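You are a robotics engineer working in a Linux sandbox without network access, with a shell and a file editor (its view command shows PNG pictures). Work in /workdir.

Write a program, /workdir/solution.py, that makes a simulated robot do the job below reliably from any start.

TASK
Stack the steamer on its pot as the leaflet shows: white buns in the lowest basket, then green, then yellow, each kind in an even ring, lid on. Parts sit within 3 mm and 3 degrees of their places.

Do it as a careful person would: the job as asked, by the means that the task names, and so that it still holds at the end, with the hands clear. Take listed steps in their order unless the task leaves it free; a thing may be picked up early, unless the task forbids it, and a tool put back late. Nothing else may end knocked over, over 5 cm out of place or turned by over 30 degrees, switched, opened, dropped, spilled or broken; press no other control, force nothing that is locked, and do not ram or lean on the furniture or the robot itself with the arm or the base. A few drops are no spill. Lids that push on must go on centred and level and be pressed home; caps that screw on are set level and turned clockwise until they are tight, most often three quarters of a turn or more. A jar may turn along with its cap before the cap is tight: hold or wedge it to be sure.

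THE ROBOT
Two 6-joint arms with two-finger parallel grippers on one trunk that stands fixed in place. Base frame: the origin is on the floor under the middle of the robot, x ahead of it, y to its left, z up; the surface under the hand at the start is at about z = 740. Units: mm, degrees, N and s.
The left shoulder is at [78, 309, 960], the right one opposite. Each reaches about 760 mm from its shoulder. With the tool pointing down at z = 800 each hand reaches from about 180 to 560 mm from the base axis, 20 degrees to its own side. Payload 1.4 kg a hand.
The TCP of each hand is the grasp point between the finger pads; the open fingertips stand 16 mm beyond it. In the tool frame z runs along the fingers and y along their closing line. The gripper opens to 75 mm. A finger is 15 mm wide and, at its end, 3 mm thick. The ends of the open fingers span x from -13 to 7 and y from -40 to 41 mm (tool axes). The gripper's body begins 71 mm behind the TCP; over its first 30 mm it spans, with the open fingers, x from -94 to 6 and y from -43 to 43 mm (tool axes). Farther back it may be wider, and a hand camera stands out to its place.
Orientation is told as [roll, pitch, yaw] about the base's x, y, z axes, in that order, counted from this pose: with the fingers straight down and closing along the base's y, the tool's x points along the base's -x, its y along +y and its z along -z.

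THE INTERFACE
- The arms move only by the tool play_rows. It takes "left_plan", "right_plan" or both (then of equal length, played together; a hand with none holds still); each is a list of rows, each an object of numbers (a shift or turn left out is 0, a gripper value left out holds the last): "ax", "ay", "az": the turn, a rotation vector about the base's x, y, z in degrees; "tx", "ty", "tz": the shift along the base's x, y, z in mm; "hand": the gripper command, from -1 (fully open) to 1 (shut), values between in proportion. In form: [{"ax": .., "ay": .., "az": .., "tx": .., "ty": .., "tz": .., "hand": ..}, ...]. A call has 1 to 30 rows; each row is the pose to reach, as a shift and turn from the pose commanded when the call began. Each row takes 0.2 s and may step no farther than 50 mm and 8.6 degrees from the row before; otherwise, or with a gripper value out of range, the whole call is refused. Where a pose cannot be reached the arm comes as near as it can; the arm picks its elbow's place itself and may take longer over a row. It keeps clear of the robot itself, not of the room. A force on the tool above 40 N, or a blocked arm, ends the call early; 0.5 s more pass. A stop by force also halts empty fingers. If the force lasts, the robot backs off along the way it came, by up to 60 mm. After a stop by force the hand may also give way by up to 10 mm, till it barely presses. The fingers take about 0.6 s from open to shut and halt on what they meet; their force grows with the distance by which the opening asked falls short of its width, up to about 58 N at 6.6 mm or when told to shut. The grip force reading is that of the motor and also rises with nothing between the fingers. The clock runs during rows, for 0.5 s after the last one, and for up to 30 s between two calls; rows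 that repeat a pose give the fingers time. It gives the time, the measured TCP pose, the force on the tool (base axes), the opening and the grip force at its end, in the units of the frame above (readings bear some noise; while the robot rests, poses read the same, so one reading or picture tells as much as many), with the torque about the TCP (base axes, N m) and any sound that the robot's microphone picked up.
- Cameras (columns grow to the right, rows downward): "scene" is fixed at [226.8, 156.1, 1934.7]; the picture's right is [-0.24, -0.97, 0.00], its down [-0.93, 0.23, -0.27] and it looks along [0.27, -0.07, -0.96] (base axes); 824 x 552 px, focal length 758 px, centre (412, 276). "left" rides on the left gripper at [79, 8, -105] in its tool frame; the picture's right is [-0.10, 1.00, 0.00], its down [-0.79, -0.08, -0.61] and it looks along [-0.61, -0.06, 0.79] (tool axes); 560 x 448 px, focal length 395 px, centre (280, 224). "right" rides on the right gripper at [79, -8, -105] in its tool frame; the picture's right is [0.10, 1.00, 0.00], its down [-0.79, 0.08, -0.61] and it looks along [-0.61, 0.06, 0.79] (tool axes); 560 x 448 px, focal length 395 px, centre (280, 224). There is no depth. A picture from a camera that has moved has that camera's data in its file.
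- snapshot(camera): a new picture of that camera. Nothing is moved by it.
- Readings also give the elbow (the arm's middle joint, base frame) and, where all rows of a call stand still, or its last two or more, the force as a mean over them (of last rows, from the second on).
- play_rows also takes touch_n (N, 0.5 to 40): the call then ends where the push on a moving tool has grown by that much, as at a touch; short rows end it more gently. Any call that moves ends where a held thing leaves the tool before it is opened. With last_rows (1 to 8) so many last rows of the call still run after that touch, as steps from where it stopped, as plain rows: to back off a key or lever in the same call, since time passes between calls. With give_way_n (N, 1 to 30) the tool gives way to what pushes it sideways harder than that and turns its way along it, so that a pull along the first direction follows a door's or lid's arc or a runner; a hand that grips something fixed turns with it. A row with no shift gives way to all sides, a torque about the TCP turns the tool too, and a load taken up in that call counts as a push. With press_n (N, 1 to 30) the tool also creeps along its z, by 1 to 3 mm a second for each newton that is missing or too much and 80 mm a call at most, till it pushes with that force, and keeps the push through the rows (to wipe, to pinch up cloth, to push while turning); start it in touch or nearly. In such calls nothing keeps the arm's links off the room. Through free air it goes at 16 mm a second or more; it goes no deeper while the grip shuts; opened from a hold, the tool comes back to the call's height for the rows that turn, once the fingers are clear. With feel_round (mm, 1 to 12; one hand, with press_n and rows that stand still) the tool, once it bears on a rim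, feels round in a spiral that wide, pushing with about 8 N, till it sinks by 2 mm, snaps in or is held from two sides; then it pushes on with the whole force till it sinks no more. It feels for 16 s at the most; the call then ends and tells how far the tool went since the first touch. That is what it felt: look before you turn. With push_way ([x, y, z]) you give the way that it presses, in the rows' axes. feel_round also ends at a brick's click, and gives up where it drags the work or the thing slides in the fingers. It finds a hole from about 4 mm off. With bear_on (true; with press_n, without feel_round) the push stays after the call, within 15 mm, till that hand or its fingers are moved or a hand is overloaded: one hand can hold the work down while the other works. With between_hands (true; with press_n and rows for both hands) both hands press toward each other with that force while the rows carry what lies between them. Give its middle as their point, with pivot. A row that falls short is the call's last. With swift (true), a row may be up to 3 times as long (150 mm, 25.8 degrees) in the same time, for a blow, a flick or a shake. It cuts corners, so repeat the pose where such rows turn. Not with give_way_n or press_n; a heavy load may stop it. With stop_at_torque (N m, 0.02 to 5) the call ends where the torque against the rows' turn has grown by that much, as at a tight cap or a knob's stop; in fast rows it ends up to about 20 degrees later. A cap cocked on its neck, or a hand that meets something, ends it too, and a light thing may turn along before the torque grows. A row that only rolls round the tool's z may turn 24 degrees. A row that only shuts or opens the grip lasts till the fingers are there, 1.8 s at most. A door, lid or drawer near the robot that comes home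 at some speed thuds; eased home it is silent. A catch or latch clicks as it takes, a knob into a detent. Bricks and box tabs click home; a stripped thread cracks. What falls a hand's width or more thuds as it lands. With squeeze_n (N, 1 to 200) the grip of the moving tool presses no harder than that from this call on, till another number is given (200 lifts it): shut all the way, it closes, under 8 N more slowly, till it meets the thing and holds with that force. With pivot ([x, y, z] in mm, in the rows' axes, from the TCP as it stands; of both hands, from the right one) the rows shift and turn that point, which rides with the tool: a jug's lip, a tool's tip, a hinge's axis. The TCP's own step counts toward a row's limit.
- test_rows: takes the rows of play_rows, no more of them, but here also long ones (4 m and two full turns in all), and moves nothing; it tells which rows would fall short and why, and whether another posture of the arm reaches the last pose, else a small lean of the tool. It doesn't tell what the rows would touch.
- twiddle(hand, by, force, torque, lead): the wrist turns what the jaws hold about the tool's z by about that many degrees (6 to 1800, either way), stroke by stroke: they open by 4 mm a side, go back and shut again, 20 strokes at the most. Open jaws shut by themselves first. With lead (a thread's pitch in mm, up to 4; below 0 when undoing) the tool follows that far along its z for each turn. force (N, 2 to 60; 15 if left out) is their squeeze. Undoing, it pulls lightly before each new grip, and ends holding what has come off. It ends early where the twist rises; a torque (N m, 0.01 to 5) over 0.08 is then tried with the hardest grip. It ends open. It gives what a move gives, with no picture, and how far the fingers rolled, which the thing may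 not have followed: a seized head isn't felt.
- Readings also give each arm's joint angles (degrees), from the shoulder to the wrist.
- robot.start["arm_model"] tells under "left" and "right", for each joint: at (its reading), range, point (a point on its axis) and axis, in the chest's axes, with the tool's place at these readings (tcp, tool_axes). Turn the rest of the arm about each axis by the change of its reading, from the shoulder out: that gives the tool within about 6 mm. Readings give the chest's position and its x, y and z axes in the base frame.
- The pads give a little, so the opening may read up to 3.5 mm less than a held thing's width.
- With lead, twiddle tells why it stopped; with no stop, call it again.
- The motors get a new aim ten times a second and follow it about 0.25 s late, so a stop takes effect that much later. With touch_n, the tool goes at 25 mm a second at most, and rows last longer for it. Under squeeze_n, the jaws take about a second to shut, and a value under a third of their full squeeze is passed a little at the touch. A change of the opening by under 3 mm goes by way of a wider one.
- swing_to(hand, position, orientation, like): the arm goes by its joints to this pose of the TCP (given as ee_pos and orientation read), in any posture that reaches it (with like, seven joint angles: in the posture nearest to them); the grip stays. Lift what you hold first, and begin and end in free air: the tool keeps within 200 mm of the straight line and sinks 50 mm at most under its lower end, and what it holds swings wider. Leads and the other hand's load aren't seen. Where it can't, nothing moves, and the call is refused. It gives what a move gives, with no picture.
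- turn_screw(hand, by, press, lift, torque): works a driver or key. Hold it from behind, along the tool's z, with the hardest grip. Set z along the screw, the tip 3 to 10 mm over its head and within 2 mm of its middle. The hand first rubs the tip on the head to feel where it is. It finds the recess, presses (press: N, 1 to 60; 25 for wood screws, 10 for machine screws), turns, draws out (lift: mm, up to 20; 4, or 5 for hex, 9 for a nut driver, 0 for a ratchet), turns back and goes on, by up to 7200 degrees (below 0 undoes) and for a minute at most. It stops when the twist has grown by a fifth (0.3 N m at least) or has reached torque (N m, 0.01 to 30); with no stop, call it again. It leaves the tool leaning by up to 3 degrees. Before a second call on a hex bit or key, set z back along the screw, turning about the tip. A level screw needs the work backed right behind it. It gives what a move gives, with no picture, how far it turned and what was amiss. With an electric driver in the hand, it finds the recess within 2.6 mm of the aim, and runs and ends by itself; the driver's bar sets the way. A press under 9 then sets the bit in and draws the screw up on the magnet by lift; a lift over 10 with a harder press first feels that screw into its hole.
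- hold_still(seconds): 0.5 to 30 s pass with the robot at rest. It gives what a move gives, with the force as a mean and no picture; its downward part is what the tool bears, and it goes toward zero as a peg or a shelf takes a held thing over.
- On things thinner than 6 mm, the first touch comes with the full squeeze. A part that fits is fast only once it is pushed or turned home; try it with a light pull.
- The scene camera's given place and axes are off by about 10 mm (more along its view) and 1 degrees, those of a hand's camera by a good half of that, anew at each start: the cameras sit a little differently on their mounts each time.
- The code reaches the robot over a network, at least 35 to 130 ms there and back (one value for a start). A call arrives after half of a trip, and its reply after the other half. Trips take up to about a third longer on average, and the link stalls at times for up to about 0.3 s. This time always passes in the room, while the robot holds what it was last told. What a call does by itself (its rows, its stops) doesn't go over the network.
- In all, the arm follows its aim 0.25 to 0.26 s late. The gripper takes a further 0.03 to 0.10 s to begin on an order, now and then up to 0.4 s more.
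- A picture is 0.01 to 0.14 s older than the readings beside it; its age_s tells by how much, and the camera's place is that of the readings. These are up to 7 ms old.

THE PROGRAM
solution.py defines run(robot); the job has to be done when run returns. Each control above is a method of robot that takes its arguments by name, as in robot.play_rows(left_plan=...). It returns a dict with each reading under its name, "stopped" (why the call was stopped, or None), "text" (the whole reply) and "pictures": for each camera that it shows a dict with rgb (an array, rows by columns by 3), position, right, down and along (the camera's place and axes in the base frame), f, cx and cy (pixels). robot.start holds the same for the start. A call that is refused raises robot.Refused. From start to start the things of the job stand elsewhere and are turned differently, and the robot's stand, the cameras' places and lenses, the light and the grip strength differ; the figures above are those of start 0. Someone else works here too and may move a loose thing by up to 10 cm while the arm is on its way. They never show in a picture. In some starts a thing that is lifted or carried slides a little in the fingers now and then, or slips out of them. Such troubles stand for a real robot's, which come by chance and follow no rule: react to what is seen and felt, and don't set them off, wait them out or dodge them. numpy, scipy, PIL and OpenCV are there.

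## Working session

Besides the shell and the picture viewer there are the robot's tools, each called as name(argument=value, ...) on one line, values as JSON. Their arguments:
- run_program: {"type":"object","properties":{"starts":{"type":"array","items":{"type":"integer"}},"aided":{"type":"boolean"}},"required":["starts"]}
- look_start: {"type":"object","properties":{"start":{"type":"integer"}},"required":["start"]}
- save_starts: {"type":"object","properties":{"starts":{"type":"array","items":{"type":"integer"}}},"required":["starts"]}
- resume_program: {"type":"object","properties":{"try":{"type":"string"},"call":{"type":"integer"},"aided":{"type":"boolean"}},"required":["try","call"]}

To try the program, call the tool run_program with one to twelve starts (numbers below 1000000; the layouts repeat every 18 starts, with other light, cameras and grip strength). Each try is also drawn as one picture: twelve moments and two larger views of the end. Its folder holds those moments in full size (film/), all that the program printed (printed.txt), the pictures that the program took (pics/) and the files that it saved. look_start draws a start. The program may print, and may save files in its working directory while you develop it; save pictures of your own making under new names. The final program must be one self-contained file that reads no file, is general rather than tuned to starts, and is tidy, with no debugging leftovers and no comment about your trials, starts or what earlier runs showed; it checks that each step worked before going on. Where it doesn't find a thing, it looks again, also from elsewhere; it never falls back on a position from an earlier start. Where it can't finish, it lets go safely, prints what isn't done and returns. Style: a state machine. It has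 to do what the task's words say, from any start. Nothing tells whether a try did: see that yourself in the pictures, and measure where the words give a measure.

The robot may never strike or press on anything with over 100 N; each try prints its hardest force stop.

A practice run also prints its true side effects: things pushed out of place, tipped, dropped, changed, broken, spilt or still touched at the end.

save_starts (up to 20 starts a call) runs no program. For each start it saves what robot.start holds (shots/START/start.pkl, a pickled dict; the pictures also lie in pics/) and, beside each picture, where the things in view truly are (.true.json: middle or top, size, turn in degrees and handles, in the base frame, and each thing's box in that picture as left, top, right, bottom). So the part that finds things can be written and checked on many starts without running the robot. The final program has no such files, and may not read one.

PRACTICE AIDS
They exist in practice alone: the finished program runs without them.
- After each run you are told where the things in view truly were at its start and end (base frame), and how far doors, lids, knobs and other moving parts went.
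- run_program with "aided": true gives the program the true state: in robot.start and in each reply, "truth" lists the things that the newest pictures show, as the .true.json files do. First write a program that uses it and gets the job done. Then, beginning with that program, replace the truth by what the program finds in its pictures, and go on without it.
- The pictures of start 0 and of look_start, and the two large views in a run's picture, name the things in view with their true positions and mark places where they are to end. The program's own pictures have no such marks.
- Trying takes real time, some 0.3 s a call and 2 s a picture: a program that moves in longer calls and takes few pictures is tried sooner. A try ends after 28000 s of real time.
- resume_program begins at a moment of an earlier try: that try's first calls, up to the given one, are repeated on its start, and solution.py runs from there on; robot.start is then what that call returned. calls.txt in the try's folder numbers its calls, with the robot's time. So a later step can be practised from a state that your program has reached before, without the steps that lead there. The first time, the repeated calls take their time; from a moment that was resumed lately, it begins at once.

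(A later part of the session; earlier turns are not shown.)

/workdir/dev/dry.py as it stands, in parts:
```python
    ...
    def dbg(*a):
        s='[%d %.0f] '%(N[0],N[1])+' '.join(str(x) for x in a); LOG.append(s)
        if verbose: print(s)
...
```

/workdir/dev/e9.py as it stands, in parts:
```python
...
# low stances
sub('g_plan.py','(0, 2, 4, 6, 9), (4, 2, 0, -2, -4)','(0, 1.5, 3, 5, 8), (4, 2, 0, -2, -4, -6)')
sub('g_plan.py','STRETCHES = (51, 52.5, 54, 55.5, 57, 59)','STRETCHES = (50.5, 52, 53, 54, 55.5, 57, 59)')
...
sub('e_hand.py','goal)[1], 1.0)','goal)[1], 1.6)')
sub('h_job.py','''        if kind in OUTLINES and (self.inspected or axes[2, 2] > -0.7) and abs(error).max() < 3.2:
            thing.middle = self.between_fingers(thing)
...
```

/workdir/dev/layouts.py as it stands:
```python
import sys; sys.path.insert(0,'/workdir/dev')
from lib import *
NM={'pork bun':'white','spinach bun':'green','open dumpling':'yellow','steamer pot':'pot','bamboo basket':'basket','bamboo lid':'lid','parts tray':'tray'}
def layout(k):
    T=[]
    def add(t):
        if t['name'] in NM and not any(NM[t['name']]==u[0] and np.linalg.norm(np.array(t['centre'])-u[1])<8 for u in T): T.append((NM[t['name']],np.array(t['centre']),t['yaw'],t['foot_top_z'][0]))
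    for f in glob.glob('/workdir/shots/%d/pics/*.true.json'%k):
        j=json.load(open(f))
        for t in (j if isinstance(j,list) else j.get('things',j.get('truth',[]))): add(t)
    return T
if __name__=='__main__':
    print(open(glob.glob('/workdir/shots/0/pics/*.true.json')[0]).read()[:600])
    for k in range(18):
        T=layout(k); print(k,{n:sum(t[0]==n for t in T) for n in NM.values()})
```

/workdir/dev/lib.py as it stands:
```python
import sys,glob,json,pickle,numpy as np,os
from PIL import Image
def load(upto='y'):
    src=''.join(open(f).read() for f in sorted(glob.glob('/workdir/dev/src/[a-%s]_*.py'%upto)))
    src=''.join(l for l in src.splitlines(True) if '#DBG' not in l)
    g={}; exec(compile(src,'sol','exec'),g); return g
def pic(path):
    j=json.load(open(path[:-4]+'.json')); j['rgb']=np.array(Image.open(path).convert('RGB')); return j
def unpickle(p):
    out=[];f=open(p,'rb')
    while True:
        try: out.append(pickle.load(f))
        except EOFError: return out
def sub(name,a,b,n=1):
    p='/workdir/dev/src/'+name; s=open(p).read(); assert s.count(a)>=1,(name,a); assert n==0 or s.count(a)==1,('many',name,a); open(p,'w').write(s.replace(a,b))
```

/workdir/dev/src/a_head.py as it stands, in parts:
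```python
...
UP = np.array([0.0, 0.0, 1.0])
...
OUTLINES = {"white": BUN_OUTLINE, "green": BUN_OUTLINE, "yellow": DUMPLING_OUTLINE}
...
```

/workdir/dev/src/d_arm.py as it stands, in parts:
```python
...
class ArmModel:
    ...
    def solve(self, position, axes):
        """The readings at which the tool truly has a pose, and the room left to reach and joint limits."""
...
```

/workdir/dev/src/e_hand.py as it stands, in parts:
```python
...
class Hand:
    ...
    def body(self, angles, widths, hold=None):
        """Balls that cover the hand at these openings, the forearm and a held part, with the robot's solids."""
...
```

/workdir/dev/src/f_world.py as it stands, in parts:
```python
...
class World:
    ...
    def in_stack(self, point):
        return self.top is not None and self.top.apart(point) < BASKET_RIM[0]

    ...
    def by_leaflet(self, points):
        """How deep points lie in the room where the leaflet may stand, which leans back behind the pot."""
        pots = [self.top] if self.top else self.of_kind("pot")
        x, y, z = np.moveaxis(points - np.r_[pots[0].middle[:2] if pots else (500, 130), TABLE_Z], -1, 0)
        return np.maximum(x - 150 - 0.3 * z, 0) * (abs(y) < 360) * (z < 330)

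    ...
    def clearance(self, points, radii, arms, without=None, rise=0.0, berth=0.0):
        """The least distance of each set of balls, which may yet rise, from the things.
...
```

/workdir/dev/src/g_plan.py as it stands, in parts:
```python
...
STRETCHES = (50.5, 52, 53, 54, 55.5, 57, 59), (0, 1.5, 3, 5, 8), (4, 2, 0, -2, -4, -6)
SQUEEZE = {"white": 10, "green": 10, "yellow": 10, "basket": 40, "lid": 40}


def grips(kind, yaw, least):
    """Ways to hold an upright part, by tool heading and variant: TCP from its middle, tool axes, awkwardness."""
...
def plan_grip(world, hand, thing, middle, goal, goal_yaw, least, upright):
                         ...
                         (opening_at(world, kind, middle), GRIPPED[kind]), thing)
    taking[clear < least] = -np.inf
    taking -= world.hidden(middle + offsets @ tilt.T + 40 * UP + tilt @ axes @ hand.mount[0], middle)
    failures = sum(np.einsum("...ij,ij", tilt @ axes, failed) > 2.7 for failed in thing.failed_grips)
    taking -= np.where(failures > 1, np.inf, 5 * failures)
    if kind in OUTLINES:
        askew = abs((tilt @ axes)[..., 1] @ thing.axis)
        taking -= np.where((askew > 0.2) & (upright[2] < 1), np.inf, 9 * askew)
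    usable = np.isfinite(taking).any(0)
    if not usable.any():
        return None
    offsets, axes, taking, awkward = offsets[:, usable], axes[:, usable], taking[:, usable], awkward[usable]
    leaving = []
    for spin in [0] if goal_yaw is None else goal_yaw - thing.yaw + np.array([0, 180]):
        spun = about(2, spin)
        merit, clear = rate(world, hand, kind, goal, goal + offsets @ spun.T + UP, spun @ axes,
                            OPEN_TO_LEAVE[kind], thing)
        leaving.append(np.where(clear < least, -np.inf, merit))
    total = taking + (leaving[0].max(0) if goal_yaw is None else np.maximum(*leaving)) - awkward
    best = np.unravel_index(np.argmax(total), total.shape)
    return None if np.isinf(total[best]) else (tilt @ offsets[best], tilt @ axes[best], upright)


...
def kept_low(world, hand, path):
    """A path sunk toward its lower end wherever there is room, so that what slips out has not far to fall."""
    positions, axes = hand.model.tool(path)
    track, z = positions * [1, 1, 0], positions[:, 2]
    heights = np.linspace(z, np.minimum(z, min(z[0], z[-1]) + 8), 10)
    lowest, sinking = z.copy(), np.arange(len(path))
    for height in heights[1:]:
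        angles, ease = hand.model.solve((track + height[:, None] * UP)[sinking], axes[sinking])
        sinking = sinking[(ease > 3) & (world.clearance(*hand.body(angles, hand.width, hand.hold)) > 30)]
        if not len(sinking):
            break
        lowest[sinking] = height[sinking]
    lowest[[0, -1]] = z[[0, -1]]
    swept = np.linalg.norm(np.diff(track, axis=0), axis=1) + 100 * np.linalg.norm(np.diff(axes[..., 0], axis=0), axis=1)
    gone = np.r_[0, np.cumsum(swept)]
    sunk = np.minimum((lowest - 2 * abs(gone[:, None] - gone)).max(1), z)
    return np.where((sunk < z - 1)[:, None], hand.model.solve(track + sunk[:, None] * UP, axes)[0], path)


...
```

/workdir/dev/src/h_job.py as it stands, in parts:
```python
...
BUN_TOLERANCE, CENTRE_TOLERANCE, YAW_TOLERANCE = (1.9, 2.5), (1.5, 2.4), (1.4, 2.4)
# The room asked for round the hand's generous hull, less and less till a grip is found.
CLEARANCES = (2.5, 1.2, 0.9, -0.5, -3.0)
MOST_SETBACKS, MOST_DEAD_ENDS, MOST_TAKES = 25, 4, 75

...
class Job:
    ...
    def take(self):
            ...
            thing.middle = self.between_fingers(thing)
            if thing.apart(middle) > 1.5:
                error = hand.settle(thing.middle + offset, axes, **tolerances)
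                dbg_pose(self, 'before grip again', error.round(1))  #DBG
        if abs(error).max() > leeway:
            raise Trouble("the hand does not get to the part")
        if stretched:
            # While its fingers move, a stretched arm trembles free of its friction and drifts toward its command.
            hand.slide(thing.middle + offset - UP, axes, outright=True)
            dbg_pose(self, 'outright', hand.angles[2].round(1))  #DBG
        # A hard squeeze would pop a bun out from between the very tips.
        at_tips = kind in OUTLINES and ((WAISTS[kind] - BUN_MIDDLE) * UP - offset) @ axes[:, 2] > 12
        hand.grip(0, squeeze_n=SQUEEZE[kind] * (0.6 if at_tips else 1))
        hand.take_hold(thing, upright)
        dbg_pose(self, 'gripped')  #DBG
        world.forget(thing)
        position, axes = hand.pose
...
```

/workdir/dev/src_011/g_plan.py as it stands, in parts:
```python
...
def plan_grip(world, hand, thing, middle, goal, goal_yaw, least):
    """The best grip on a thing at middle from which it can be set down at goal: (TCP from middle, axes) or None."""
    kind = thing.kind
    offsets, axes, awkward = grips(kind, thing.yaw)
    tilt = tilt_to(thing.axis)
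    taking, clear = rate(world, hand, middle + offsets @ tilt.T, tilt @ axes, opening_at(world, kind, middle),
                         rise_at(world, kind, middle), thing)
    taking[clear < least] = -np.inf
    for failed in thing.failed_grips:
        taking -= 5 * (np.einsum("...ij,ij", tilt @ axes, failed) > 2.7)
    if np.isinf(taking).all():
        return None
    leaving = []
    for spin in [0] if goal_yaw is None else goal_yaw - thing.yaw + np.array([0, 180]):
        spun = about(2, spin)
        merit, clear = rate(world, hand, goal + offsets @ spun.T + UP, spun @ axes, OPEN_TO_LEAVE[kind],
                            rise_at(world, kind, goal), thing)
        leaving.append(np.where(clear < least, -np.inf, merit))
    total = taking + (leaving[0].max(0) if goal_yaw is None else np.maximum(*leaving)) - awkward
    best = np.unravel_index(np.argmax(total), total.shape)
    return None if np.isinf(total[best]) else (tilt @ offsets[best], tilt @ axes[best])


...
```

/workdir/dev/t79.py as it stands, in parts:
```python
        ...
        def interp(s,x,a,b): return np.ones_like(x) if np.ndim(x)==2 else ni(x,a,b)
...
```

```bash
cd /workdir/dev; cat > e10.py <<'EOF'
from lib import *
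sub('g_plan.py','''        sinking = sinking[(ease > 3) & (world.clearance(*hand.body(angles, hand.width, hand.hold)) > 30)]
''','''        body = hand.body(angles, hand.width, hand.hold)
        sinking = sinking[(ease > 3) & (world.clearance(*body) > 30) & (world.by_leaflet(body[0]).max(1) == 0)]
''')
sub('g_plan.py','''    return np.where((sunk < z - 1)''','''    dbg('  low', hand.hold.kind, round(gone[-1]), *(np.interp(np.linspace(1, gone[-1] - 1, 9), gone, h).round().astype(int) for h in (z, sunk)))  #DBG
    return np.where((sunk < z - 1)''')
EOF
python3 e10.py; (timeout 560 python3 dry.py 16,0 0 v > /tmp/d1.txt 2>&1 &  timeout 560 python3 dry.py 2,7 0 v > /tmp/d2.txt 2>&1; wait); grep -h " low " /tmp/d1.txt | tail -30 | cut -c1-150;  grep -h -A1 "TIER" /tmp/d1.txt /tmp/d2.txt | grep -v "^--" | paste - - | cut -c1-200 | head -10; grep -h "^layout\|TROUBLE\|TOUCH\|REACH" /tmp/d1.txt /tmp/d2.txt | cut -c1-200 | head -20
```

```text
[620 1132]   low lid 501 [ 889 1030 1025 1024 1024 1025 1025 1029 1026] [ 845  851  829  829  851  851  967  987 1026]
[622 1138]   low lid 120 [1026 1029 1031 1032 1033 1032 1031 1029 1026] [1026 1029 1031 1032 1033 1032 1031 1029 1026]
[37 66]   low basket 309 [866 907 907 908 908 907 907 907 906] [859 879 888 898 898 898 898 897 899]
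[39 71]   low basket 90 [906 906 906 906 906 906 906 906 906] [893 893 893 893 893 893 893 893 893]
[61 104]   low white 209 [861 918 919 919 919 919 919 918 917] [812 812 853 901 919 919 919 918 917]
[80 132]   low white 420 [874 919 919 920 919 919 919 919 920] [874 846 815 826 872 908 919 919 920]
[99 168]   low white 623 [873 938 932 928 926 927 930 936 945] [810 810 810 810 810 856 917 922 920]
[118 199]   low white 566 [847 919 907 902 903 905 911 918 916] [847 908 862 829 807 849 911 918 916]
[139 240]   low white 401 [828 830 832 833 833 833 832 831 828] [807 807 816 822 807 807 807 807 807]
[156 270]   low white 300 [856 917 918 918 918 918 918 917 916] [811 811 811 858 908 918 918 917 916]
[176 301]   low basket 520 [879 953 953 953 953 953 953 953 953] [836 853 881 881 925 953 953 953 953]
[178 307]   low basket 91 [953 953 953 953 953 953 953 953 953] [939 939 939 939 939 939 939 939 940]
[201 342]   low green 171 [804 805 805 805 805 805 805 805 804] [804 805 805 805 805 805 805 805 804]
[218 372]   low green 230 [871 964 964 964 964 964 964 964 964] [812 812 842 899 953 964 964 964 964]
[238 412]   low green 261 [804 805 806 806 806 806 806 805 804] [804 805 806 806 806 806 806 805 804]
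[255 443]   low green 277 [874 967 967 967 967 967 967 967 967] [815 815 822 875 924 967 967 967 967]
[276 479]   low green 707 [868 987 979 974 971 971 975 981 989] [868 806 806 806 806 816 956 962 973]
[297 520]   low green 527 [804 805 806 806 807 807 806 805 804] [804 805 806 806 807 807 806 805 804]
[314 551]   low green 238 [853 963 962 962 962 962 962 962 963] [811 811 830 889 930 962 962 962 963]
[334 588]   low green 462 [804 805 805 805 805 805 805 805 804] [804 805 805 805 805 805 805 805 804]
[351 619]   low green 304 [854 964 965 966 966 966 965 964 963] [811 811 834 910 966 966 965 964 963]
[371 651]   low basket 218 [ 881  999 1000 1000 1000 1000 1000 1000  999] [ 866  870  884  930  980 1000 1000 1000  999]
[373 657]   low basket 91 [ 999 1000 1000 1000 1000 1000 1000 1000  999] [986 986 986 986 986 986 986 986 986]
[401 704]   low yellow 396 [ 850 1019 1022 1023 1024 1023 1021 1019 1016] [ 828  813  813  813  870  968 1021 1019 1016]
[421 742]   low yellow 339 [ 871 1000 1043 1038 1035 1035 1038 1045 1027] [ 819  900  966  987 1022 1035 1013 1019 1027]
[440 776]   low yellow 611 [ 849 1013  995  992  994  997 1005 1016 1013] [ 810  900  866  830  856  920  984 1016 1013]
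[463 825]   low yellow 368 [875 986 988 989 990 991 990 988 855] [852 885 953 989 990 989 897 809 809]
[480 857]   low yellow 303 [ 859 1016 1017 1017 1017 1017 1017 1016 1014] [ 816  816  862  937 1008 1017 1017 1016 1014]
[500 892]   low lid 490 [ 887 1046 1057 1060 1062 1063 1062 1058 1052] [ 839  854  830  905 1027 1063 1062 1058 1052]
[502 899]   low lid 107 [1052 1053 1054 1055 1055 1055 1054 1053 1052] [1052 1051 1039 1039 1039 1039 1039 1039 1039]
[498 908]   TIER 1.2	[499 912] CHOSEN right yellow [ 538.  -219.6  757. ] tool (12 10 0) in tool [ 0.3 -0.  12.5] goal [356. -64. 757.] None
[515 937]   TIER 1.2	[516 941] CHOSEN left yellow [356. -64. 757.] tool (-48 40 0) in tool [3.8 0.  9.9] goal [508.  117.5 926.1] None
[244 432]   TIER 1.2	[244 432] CHOSEN left white [251.4 -31.5 753. ] tool (-90 40 7) in tool [2.8 0.2 8.7] goal [503.3 233.6 832.1] None
[464 842]   TIER 0.9	[465 848] CHOSEN right yellow [704.8  43.4 752.9] tool (24 56 0) in tool [ 3. -0. 15.] goal [420.  32. 757.] None
layout 16 ['The steamer is stacked and filled.'] calls 637 t 1164 cpu 61 takes 30 setbacks 0 worst -0.4 302 pwwwwwbgggggbyyyybl
layout 0 ['The steamer is stacked and filled.'] calls 517 t 920 cpu 23 takes 24 setbacks 0 worst 1.5 97 pwwwwwbgggggbyyyybl
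layout 2 ['The steamer is stacked and filled.'] calls 516 t 890 cpu 38 takes 18 setbacks 0 worst 1.0 209 pwwwwwbgggggbyyyybl
layout 7 ['The steamer is stacked and filled.'] calls 531 t 968 cpu 26 takes 25 setbacks 0 worst -0.2 236 pwwwwwbgggggbyyyybl
```

```bash
cd /workdir/dev; cat > e11.py <<'EOF'
from lib import *
sub('g_plan.py','''hand.model.solve((track + height[:, None] * UP)[sinking], axes[sinking])''','''hand.model.solve((track + (height[:, None] - SAG) * UP)[sinking], axes[sinking])''')
sub('g_plan.py','(world.clearance(*body) > 30) & (world.by','(world.clearance(*body) > 20) & (world.by')
sub('g_plan.py','''SQUEEZE = {"white": 10, "green": 10, "yellow": 10, "basket": 40, "lid": 40}
''','''SQUEEZE = {"white": 10, "green": 10, "yellow": 10, "basket": 40, "lid": 40}
# How far a travelling tool may hang below its command.
SAG = 10.0
''')
EOF
python3 e11.py; (timeout 570 python3 dry.py 0,1,2,3,4,5,6,7,8 1 v > /tmp/d1.txt 2>&1 &  timeout 570 python3 dry.py 9,10,11,12,13,14,15,16,17 1 v > /tmp/d2.txt 2>&1; wait); grep -h " low " /tmp/d1.txt | head -12 | cut -c1-150;  grep -h -A1 "TIER" /tmp/d1.txt /tmp/d2.txt | grep -v "^--" | paste - - | cut -c1-200 | head -14; grep -h "^layout\|TROUBLE\|TOUCH\|REACH" /tmp/d1.txt /tmp/d2.txt | cut -c1-200 | head -30
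```

```text
[37 66]   low basket 309 [865 907 908 909 909 909 908 907 906] [832 870 890 899 899 899 899 898 899]
[39 71]   low basket 91 [906 906 906 906 906 906 906 906 906] [893 893 893 893 893 893 893 893 893]
[61 104]   low white 223 [860 918 918 919 919 919 919 918 917] [812 812 822 877 919 919 919 918 917]
[80 134]   low white 272 [874 917 917 918 918 918 917 917 917] [812 812 812 823 862 899 917 917 917]
[100 166]   low white 524 [875 915 914 913 912 913 913 915 916] [812 812 812 812 812 841 913 915 916]
[119 196]   low white 565 [849 919 906 901 901 904 910 919 916] [839 881 862 828 807 840 910 919 916]
[139 237]   low white 419 [829 831 833 834 835 835 834 832 829] [808 808 813 819 808 808 808 808 808]
[156 267]   low white 300 [857 917 918 918 918 918 918 917 916] [811 811 811 868 918 918 918 917 916]
[176 298]   low basket 523 [880 953 953 953 953 953 953 953 953] [836 853 882 882 922 953 953 953 953]
[178 303]   low basket 91 [953 953 953 953 953 953 953 953 953] [939 939 939 939 939 939 939 939 939]
[201 338]   low green 200 [805 805 805 805 805 805 805 805 805] [805 805 805 805 805 805 805 805 805]
[218 369]   low green 224 [875 965 965 965 965 965 965 965 964] [812 813 851 906 962 965 965 965 964]
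[262 460]   TIER -0.5	[262 460] CHOSEN left white [714.5  17.7 753.1] tool (-30 56 0) in tool [-2.3 -0.  13.8] goal [514.7 230.8 832.1] None
[491 847]   TIER 1.2	[491 847] CHOSEN left yellow [640.6 166.1 753.2] tool (-132 -35 0) in tool [-1.1  0.  12.1] goal [404.  48. 757.] None
[388 709]   TIER -0.5	[388 709] CHOSEN left green [ 300.  -294.5  752.9] tool (-84 45 7) in tool [3.  0.3 7.9] goal [523.9  32.3 879. ] None
[476 868]   TIER 1.2	[476 868] CHOSEN left yellow [ 385.9 -258.4  757. ] tool (-60 48 -0) in tool [4.2 0.  8.9] goal [486.3  68.  925.9] None
[378 637]   TIER -0.5	[378 637] CHOSEN left green [201.8  95.7 753.1] tool (-42 -23 7) in tool [-0.4 -0.1 11.5] goal [308. -48. 757.] None
[423 726]   TIER -0.5	[424 732] CHOSEN right yellow [620.5 111.9 753. ] tool (66 55 0) in tool [-1.8 -0.  16.6] goal [356. -16. 757.] None
[265 448]   TIER 1.2	[265 448] CHOSEN left green [540.9  45.9 756.7] tool (-126 25 7) in tool [ 1.3  0.  10.2] goal [499.4 181.3 879. ] None
[411 754]   TIER 1.2	[412 758] CHOSEN right yellow [ 246.7 -360.1  753. ] tool (-18 -10 -0) in tool [-0.3  0.  12.5] goal [276. -80. 753.] None
[428 780]   TIER 1.2	[429 785] CHOSEN left yellow [276. -80. 753.] tool (-66 40 0) in tool [3.8 0.  9.9] goal [516.9 125.3 926.2] None
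[426 761]   TIER 1.2	[426 761] CHOSEN left yellow [ 478.  -215.7  757.1] tool (-48 48 0) in tool [4.2 0.  8.9] goal [483.5 105.9 926. ] None
[171 297]   TIER 0.9	[171 297] CHOSEN left white [589.3  62.1 756.7] tool (0 50 0) in tool [ 6.4  0.  10.6] goal [550.8 196.8 832.1] None
[360 662]   TIER -0.5	[361 668] CHOSEN right green [ 752.9 -189.5  752.9] tool (24 57 0) in tool [ 4.2  0.  13.2] goal [356. -64. 757.] None
layout 0 ['The steamer is stacked and filled.'] calls 515 t 908 cpu 21 takes 24 setbacks 0 worst -0.9 97 pwwwwwbgggggbyyyybl
layout 1 ['The steamer is stacked and filled.'] calls 529 t 903 cpu 22 takes 19 setbacks 0 worst 3.2 337 pwwwwwbgggggbyyyybl
layout 2 ['The steamer is stacked and filled.'] calls 553 t 948 cpu 29 takes 20 setbacks 0 worst 2.0 498 pwwwwwbgggggbyyyybl
layout 3 ['The steamer is stacked and filled.'] calls 527 t 925 cpu 27 takes 24 setbacks 0 worst 1.1 86 pwwwwwbgggggbyyyybl
[399 709] TROUBLE no clear way for the arm 
[401 711] TROUBLE no clear way for the arm 
layout 4 ['The steamer is stacked and filled.'] calls 579 t 1036 cpu 28 takes 28 setbacks 2 worst 2.1 229 pwwwwwbgggggbyyyybl
layout 5 ['The steamer is stacked and filled.'] calls 600 t 1103 cpu 84 takes 28 setbacks 0 worst 2.9 494 pwwwwwbgggggbyyyybl
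layout 6 ['The steamer is stacked and filled.'] calls 534 t 910 cpu 20 takes 20 setbacks 0 worst -0.2 177 pwwwwwbgggggbyyyybl
layout 7 ['The steamer is stacked and filled.'] calls 482 t 865 cpu 18 takes 22 setbacks 0 worst 1.9 239 pwwwwwbgggggbyyyybl
layout 8 ['The steamer is stacked and filled.'] calls 544 t 917 cpu 68 takes 20 setbacks 0 worst 1.4 384 pwwwwwbgggggbyyyybl
layout 9 ['The steamer is stacked and filled.'] calls 490 t 850 cpu 35 takes 22 setbacks 0 worst 2.3 433 pwwwwwbgggggbyyyybl
layout 10 ['The steamer is stacked and filled.'] calls 553 t 953 cpu 20 takes 20 setbacks 0 worst 3.4 322 pwwwwwbgggggbyyyybl
[272 466] TOUCH -4.8
[273 468] TOUCH -4.8
[274 469] TOUCH -4.8
layout 11 ['The steamer is stacked and filled.'] calls 450 t 773 cpu 25 takes 20 setbacks 0 worst -4.8 272 pwwwwwbgggggbyyyybl
layout 12 ['The steamer is stacked and filled.'] calls 551 t 1014 cpu 52 takes 25 setbacks 0 worst 0.7 548 pwwwwwbgggggbyyyybl
layout 13 ['The steamer is stacked and filled.'] calls 534 t 930 cpu 21 takes 19 setbacks 0 worst 2.7 331 pwwwwwbgggggbyyyybl
layout 14 ['The steamer is stacked and filled.'] calls 533 t 964 cpu 42 takes 24 setbacks 0 worst -1.8 184 pwwwwwbgggggbyyyybl
layout 15 ['The steamer is stacked and filled.'] calls 506 t 891 cpu 40 takes 23 setbacks 0 worst 2.1 178 pwwwwwbgggggbyyyybl
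layout 16 ['The steamer is stacked and filled.'] calls 601 t 1109 cpu 32 takes 28 setbacks 0 worst -2.2 370 pwwwwwbgggggbyyyybl
layout 17 ['The steamer is stacked and filled.'] calls 527 t 905 cpu 19 takes 19 setbacks 0 worst 3.0 197 pwwwwwbgggggbyyyybl
```

```bash
cd /workdir/dev; cat > e12.py <<'EOF'
from lib import *
sub('h_job.py','thing.middle + offset - UP, axes, outright=True','thing.middle + offset - 1.5 * UP, axes, outright=True')
sub('g_plan.py','''    usable = np.isfinite(taking).any(0)
    if not usable.any():
        return None
    offsets, axes, taking, awkward = offsets[:, usable], axes[:, usable], taking[:, usable], awkward[usable]
''','''    if np.isinf(taking).all():
        return None
''')
sub('g_plan.py','''        leaving.append(np.where(clear < least, -np.inf, merit))
''','''        # In the stack, a bun may have to do with what room there is.
        enough = np.clip(clear.max() - 0.6, least - 3, least) if kind in OUTLINES and world.in_stack(goal) else least
        leaving.append(np.where(clear < max(enough, CLEARANCES[-1]), -np.inf, merit))
''')
sub('h_job.py','''# The room asked for round the hand's generous hull, less and less till a grip is found.
CLEARANCES = (2.5, 1.2, 0.9, -0.5, -3.0)
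''','')
sub('g_plan.py','''# How far a travelling''','''# The room asked for round the hand's generous hull, less and less till a grip is found.
CLEARANCES = (2.5, 1.2, 0.9, -0.5, -3.0)
# How far a travelling''')
EOF
python3 e12.py; (timeout 570 python3 dry.py 0,1,2,3,4,5,6,7,8 1 v > /tmp/d1.txt 2>&1 &  timeout 570 python3 dry.py 9,10,11,12,13,14,15,16,17 1 v > /tmp/d2.txt 2>&1; wait); grep -h -A1 "TIER" /tmp/d1.txt /tmp/d2.txt | grep -v "^--" | paste - - | cut -c1-200 | head -14; grep -h "^layout\|TROUBLE\|TOUCH\|REACH" /tmp/d1.txt /tmp/d2.txt | sed 's/The steamer is stacked and filled./ok/' | cut -c1-200 | head -30; grep -h "set-down yaw" /tmp/d[12].txt | awk '$7<1.5{print $7}' | sort -n | tr '\n' ' '
```

```text
[262 460]   TIER -0.5	[262 460] CHOSEN left white [714.5  17.7 753.1] tool (-30 56 0) in tool [-2.3 -0.  13.8] goal [514.7 230.8 832.1] None
[491 847]   TIER 1.2	[491 847] CHOSEN left yellow [640.6 166.1 753.2] tool (-132 -35 0) in tool [-1.1  0.  12.1] goal [404.  48. 757.] None
[388 709]   TIER -0.5	[388 709] CHOSEN left green [ 300.  -294.5  752.9] tool (-84 45 7) in tool [3.  0.3 7.9] goal [523.9  32.3 879. ] None
[378 637]   TIER -0.5	[378 637] CHOSEN left green [201.8  95.7 753.1] tool (-42 -23 7) in tool [-0.4 -0.1 11.5] goal [308. -48. 757.] None
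[423 726]   TIER -0.5	[424 732] CHOSEN right yellow [620.5 111.9 753. ] tool (66 55 0) in tool [-1.8 -0.  16.6] goal [356. -16. 757.] None
[266 453]   TIER 1.2	[266 453] CHOSEN left green [540.9  46.  756.8] tool (-126 25 7) in tool [ 1.3  0.  10.2] goal [499.6 181.4 879. ] None
[171 297]   TIER 0.9	[171 297] CHOSEN left white [589.3  62.1 756.7] tool (0 50 0) in tool [ 6.4  0.  10.6] goal [550.8 196.8 832.1] None
[360 662]   TIER -0.5	[361 668] CHOSEN right green [ 752.9 -189.5  752.9] tool (24 57 0) in tool [ 4.2  0.  13.2] goal [356. -64. 757.] None
layout 0 ['ok'] calls 515 t 908 cpu 29 takes 24 setbacks 0 worst -0.9 97 pwwwwwbgggggbyyyybl
layout 1 ['ok'] calls 529 t 903 cpu 23 takes 19 setbacks 0 worst 3.2 337 pwwwwwbgggggbyyyybl
layout 2 ['ok'] calls 553 t 948 cpu 32 takes 20 setbacks 0 worst 1.5 498 pwwwwwbgggggbyyyybl
layout 3 ['ok'] calls 527 t 925 cpu 27 takes 24 setbacks 0 worst 1.1 86 pwwwwwbgggggbyyyybl
[399 709] TROUBLE no clear way for the arm 
[401 711] TROUBLE no clear way for the arm 
layout 4 ['ok'] calls 579 t 1036 cpu 28 takes 28 setbacks 2 worst 1.9 229 pwwwwwbgggggbyyyybl
layout 5 ['ok'] calls 600 t 1103 cpu 59 takes 28 setbacks 0 worst 2.9 494 pwwwwwbgggggbyyyybl
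layout 6 ['ok'] calls 534 t 910 cpu 21 takes 20 setbacks 0 worst -0.2 177 pwwwwwbgggggbyyyybl
layout 7 ['ok'] calls 482 t 866 cpu 21 takes 22 setbacks 0 worst 1.9 239 pwwwwwbgggggbyyyybl
layout 8 ['ok'] calls 544 t 917 cpu 64 takes 20 setbacks 0 worst 1.4 384 pwwwwwbgggggbyyyybl
layout 9 ['ok'] calls 491 t 855 cpu 43 takes 22 setbacks 0 worst 1.3 433 pwwwwwbgggggbyyyybl
layout 10 ['ok'] calls 553 t 953 cpu 22 takes 20 setbacks 0 worst 2.8 174 pwwwwwbgggggbyyyybl
[273 471] TOUCH -4.7
[274 473] TOUCH -4.7
[275 474] TOUCH -4.7
layout 11 ['ok'] calls 451 t 777 cpu 27 takes 20 setbacks 0 worst -4.7 273 pwwwwwbgggggbyyyybl
layout 12 ['ok'] calls 551 t 1014 cpu 25 takes 25 setbacks 0 worst 0.7 548 pwwwwwbgggggbyyyybl
layout 13 ['ok'] calls 534 t 930 cpu 19 takes 19 setbacks 0 worst 2.2 344 pwwwwwbgggggbyyyybl
layout 14 ['ok'] calls 533 t 964 cpu 26 takes 24 setbacks 0 worst -1.8 184 pwwwwwbgggggbyyyybl
layout 15 ['ok'] calls 506 t 891 cpu 39 takes 23 setbacks 0 worst 2.1 178 pwwwwwbgggggbyyyybl
layout 16 ['ok'] calls 601 t 1109 cpu 35 takes 28 setbacks 0 worst -2.2 370 pwwwwwbgggggbyyyybl
layout 17 ['ok'] calls 527 t 905 cpu 21 takes 19 setbacks 0 worst 2.0 197 pwwwwwbgggggbyyyybl
1.3 1.4 
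```

```bash
cd /workdir/dev; awk '/^layout 3 /{f=1} f' /tmp/d1.txt | awk '/^\[38[89] |^\[39[0-9] |^\[40[0-9] |^\[41[0-9] |^\[42[0-9] /' | grep -v "slide" | head -40 | cut -c1-170; echo; awk '/^layout 10 /{f=1} f' /tmp/d2.txt | awk '/^\[26[6-9] |^\[27[0-6] /' | head -16 | cut -c1-170; python3 - <<'EOF'
import sys; sys.path.insert(0,'/workdir/dev')
from layouts import layout
for k in (4,11): print([(n[0],[int(x) for x in c[:2]]) for n,c,y,z in layout(k)])
EOF
```

```text
[388 681] STATE check_seat
[391 688]  look left [ 390.   60. 1030.] b
[391 688]   pot basket 2 expected [-0.1 -0.2  0.7] found [0.7 0.  0.6] yaw 0.7
[391 688] CHECK basket 1 [0.1 0.2 0.1] pot [ 0.6 -0.  -0.1] True [0. 0. 1.]
[391 688] STATE choose
[391 688] STATE examine
[395 697]  look right [ 262. -313.  843.] y
[397 703]  look right [ 236. -383.  845.] yyyy
[397 703] STATE choose
[398 708] CHOSEN left yellow [ 473.7 -108.7  757. ] tool (0 25 0) in tool [ 2.1  0.  11.7] goal [396.7  26.6 926.2] None
[398 708] STATE approach
[399 709]   route score -inf
[399 709] TROUBLE no clear way for the arm 
[399 709] STATE recover
[400 710] STATE choose
[400 710] CHOSEN left yellow [ 473.7 -108.7  757. ] tool (0 25 0) in tool [ 2.1  0.  11.7] goal [396.7  26.6 926.2] None
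[400 710] STATE approach
[401 711]   route score -inf
[401 711] TROUBLE no clear way for the arm 
[401 711] STATE recover
[401 711]   SHORT 0.5
[402 712] STATE choose
[403 713] CHOSEN right yellow [ 473.7 -108.7  757. ] tool (30 10 0) in tool [ 0.3 -0.  12.5] goal [ 292. -112.  757.] None
[403 713] STATE approach
[407 726]  look right [ 472. -110.  809.] yy
[407 726] STATE take
[412 731] STATE carry
[412 731]   set-down yaw 6.0 clear 14.1 tool (36 10 0)
[412 731]   low yellow 242 [ 877 1039 1057 1059 1060 1059 1057 1053  857] [877 891 913 952 952 952 924 880 820]
[414 737]   hold yellow [ 0.3  0.  12.5] fit [ 0.3  0.1 12.3] 1.0 1.0
[414 737]  look right [ 290. -113.  809.] 
[414 737] STATE set_down
[417 740] STATE release
[420 744] STATE choose
[421 749] CHOSEN left yellow [ 292. -112.  757.] tool (-66 15 0) in tool [ 0.5  0.  12.4] goal [396.7  26.7 926.2] None
[421 749] STATE approach
[424 757]  look left [ 291. -110.  809.] yy
[424 757] STATE take
[429 763] STATE carry
[429 763]   set-down yaw 72.0 clear 6.2 tool (0 15 -0)

[266 453]  look left [439. 181. 990.] bgggg
[266 453] CHECK green [[0.1, 0.2, 0.0], [-0.2, -0.6, 0.1], [-0.5, 0.5, 0.2], [0.0, -0.1, -0.0]]
[266 453] STATE choose
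[266 453]   TIER 1.2
[266 453] CHOSEN left green [540.9  46.  756.8] tool (-126 25 7) in tool [ 1.3  0.  10.2] goal [499.6 181.4 879. ] None
[266 453] STATE approach
[267 454]   route score -7.6
[270 467]  look left [542.  49. 806.] yg
[270 467] STATE take
[271 468]   slide [  0.9  -0.4 -19.8] [-0. -0. -0.] err [-0.  0. -0.] lag [0. 0. 0.]
[272 470]   slide [  0.4  -0.1 -11.8] [-0. -0. -0.] err [-0.  0. -0.] lag [0. 0. 0.]
[273 471] TOUCH -4.7
[273 471]   slide [ 0.3 -0.1 -8. ] [ 0.  0. -0.] err [-0.  0. -0.] lag [0. 0. 0.]
[274 473] TOUCH -4.7
[274 473]   slide [ 0.1 -0.  -1.5] [ 0.  0. -0.] err [-0.  0. -0.] lag [0. 0. 0.]
[275 474] TOUCH -4.7
[('p', [430, 28]), ('b', [285, 257]), ('w', [552, -141]), ('w', [375, -267]), ('w', [353, -178]), ('w', [481, -351]), ('w', [292, -145]), ('b', [298, 422]), ('g', [681, -190]), ('g', [282, -240]), ('g', [420, -207]), ('g', [422, -514]), ('g', [499, -277]), ('b', [451, 244]), ('y', [251, -350]), ('y', [481, -197])]
[('p', [463, 190]), ('b', [357, 385]), ('w', [427, -151]), ('w', [308, 133]), ('w', [464, -262]), ('w', [596, -8]), ('w', [487, -38]), ('b', [357, 551]), ('g', [286, 223]), ('g', [507, -92]), ('g', [365, -100]), ('g', [484, -179]), ('g', [546, 56]), ('b', [523, 385]), ('y', [596, -178]), ('y', [454, 13])]
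```

```bash
cd /workdir/dev; (timeout 570 python3 dry.py 0,1,2,3,4,5,6,7,8 2 e > /tmp/d1.txt 2>&1 &  timeout 570 python3 dry.py 9,10,11,12,13,14,15,16,17 2 e > /tmp/d2.txt 2>&1; wait); grep -h "^layout\|TOUCH\|REACH\|Error\|no clear" /tmp/d1.txt /tmp/d2.txt | sed 's/The steamer is stacked and filled./ok/' | cut -c1-220 | head -40
```

```text
layout 0 ['ok'] calls 803 t 1472 cpu 48 takes 36 setbacks 10 worst 2.2 78 pwwwwwbgggggbyyyybl
layout 1 ['ok'] calls 544 t 945 cpu 29 takes 23 setbacks 2 worst 1.7 82 pwwwwwbgggggbyyyybl
layout 2 ['ok'] calls 649 t 1149 cpu 28 takes 25 setbacks 3 worst -0.3 602 pwwwwwbgggggbyyyybl
layout 3 ['ok'] calls 578 t 1034 cpu 37 takes 26 setbacks 3 worst 1.3 325 pwwwwwbgggggbyyyybl
layout 4 ['Not done: the green buns, the basket for the yellow buns, the yellow buns, the lid. Last trouble: the next part is not found or cannot be gripped.'] calls 1140 t 2192 cpu 48 takes 23 setbacks 8 worst 2.2 367 p
layout 5 ['ok'] calls 669 t 1230 cpu 47 takes 32 setbacks 2 worst -3.9 341 pwwwwwbgggggbyyyybl
     TOUCH 2 341:-3.9 342:-3.9
layout 6 ['ok'] calls 595 t 1010 cpu 34 takes 20 setbacks 1 worst 2.5 247 pwwwwwbgggggbyyyybl
layout 7 ['ok'] calls 706 t 1296 cpu 48 takes 28 setbacks 4 worst 1.8 295 pwwwwwbgggggbyyyybl
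layout 9 ['ok'] calls 791 t 1382 cpu 48 takes 33 setbacks 4 worst 1.8 586 pwwwwwbgggggbyyyybl
layout 10 ['ok'] calls 578 t 1016 cpu 25 takes 22 setbacks 0 worst 0.8 307 pwwwwwbgggggbyyyybl
layout 11 ['ok'] calls 479 t 831 cpu 29 takes 23 setbacks 0 worst -3.1 422 pwwwwwbgggggbyyyybl
     TOUCH 2 422:-3.1 423:-3.1
layout 12 ['ok'] calls 587 t 1087 cpu 25 takes 26 setbacks 2 worst -0.5 180 pwwwwwbgggggbyyyybl
layout 13 ['ok'] calls 707 t 1241 cpu 31 takes 27 setbacks 4 worst 2.3 168 pwwwwwbgggggbyyyybl
layout 14 ['ok'] calls 639 t 1149 cpu 35 takes 29 setbacks 5 worst -1.7 327 pwwwwwbgggggbyyyybl
layout 15 ['ok'] calls 531 t 918 cpu 46 takes 26 setbacks 1 worst -0.2 67 pwwwwwbgggggbyyyybl
layout 16 ['ok'] calls 646 t 1187 cpu 32 takes 30 setbacks 1 worst 1.2 511 pwwwwwbgggggbyyyybl
layout 17 ['ok'] calls 546 t 937 cpu 21 takes 20 setbacks 1 worst 2.5 337 pwwwwwbgggggbyyyybl
```

```bash
cd /workdir/dev; (timeout 200 python3 dry.py 4 2 e v > /tmp/d1.txt 2>&1 &  timeout 200 python3 -u dry.py 8 2 e v > /tmp/d2.txt 2>&1; wait); grep -h "EVENT\|TROUBLE\|TIER" /tmp/d1.txt | cut -c1-150 | head -20; echo; grep -h "EVENT\|TROUBLE\|TIER\|CHOSEN" /tmp/d2.txt | cut -c1-170 | tail -14; tail -3 /tmp/d2.txt | cut -c1-200
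```

```text
[85 161] EVENT move yellow [242. -32. 753.]
[88 170] EVENT move white [ 581. -190.  753.]
[109 222] EVENT drop white [442.  64. 835.] True
[110 223] TROUBLE the part slipped out 
[302 562] EVENT move green [ 393. -448.  753.]
[371 684] EVENT move green [ 471. -389.  753.]
[441 814] EVENT drop green [467.  28. 880.] True
[442 815] TROUBLE the part slipped out 
[489 900] TROUBLE the part was not where it had been seen 
[495 914] EVENT move yellow [ 296. -415.  753.]
[586 1078] EVENT move yellow [ 360. -464.  753.]
[625 1146] EVENT move yellow [ 347. -500.  753.]
[629 1153] TROUBLE the next part is not found or cannot be gripped 
[759 1414] TROUBLE the next part is not found or cannot be gripped 
[763 1425] EVENT move yellow [ 313. -594.  753.]
[836 1567] EVENT move yellow [210. -32. 753.]
[885 1678] TROUBLE the next part is not found or cannot be gripped 
[968 1840] EVENT move yellow [ 233. -634.  753.]
[1013 1934] TROUBLE the next part is not found or cannot be gripped 
[1061 2027] EVENT move basket [361. 267. 798.]

[264 435] CHOSEN left basket [459.9 456.7 798. ] tool (24 20 0) in tool [-8.4 67.  -4.7] goal [397.4 234.7 909.1] 0.970941757712397
[288 470] EVENT move green [290.  29. 757.]
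[294 480] CHOSEN left green [551.1  48.5 753.1] tool (-126 -0 7) in tool [-0.   0.2  9.1] goal [366.3 256.9 879.1] None
[313 513] CHOSEN left green [343.7 -49.1 757.2] tool (-54 15 0) in tool [-0.8  0.   7.6] goal [366.8 211.7 878.9] None
[332 543] CHOSEN left green [289.8  32.5 757. ] tool (-48 -0 0) in tool [0.  0.  7.5] goal [408.7 271.2 879. ] None
[341 560] EVENT drop green [352. 114. 762.] True
[342 561] TROUBLE the part slipped out 
[366 598] CHOSEN left green [207.1 169.3 753.1] tool (-42 -10 -7) in tool [ 0.  -0.  10.4] goal [408.6 271.3 879.1] None
[375 613] EVENT drop green [290. 202. 754.] True
[376 614] TROUBLE the part slipped out 
[400 653] CHOSEN left green [351.4 117.1 761.8] tool (20 51 21) in tool [0.  0.  7.5] goal [388.  32. 757.] None
[422 689] CHOSEN left green [387.7  32.3 757. ] tool (-42 40 0) in tool [ 1.2 -0.   6.7] goal [408.5 271.3 879.2] None
[441 718]   TIER -0.5
[441 718] CHOSEN left green [204.3  99.4 753.2] tool (-42 -23 7) in tool [-0.4 -0.1 11.5] goal [409.9 198.6 879.2] None
[460 751]  look left [385. 261. 986.] bbgggg
[460 751] CHECK green [[-0.4, 0.5, -0.1], [-0.1, -0.3, 0.0], [-0.1, -0.1, 0.1], [-0.0, -0.4, -0.4]]
[460 751] STATE choose
```

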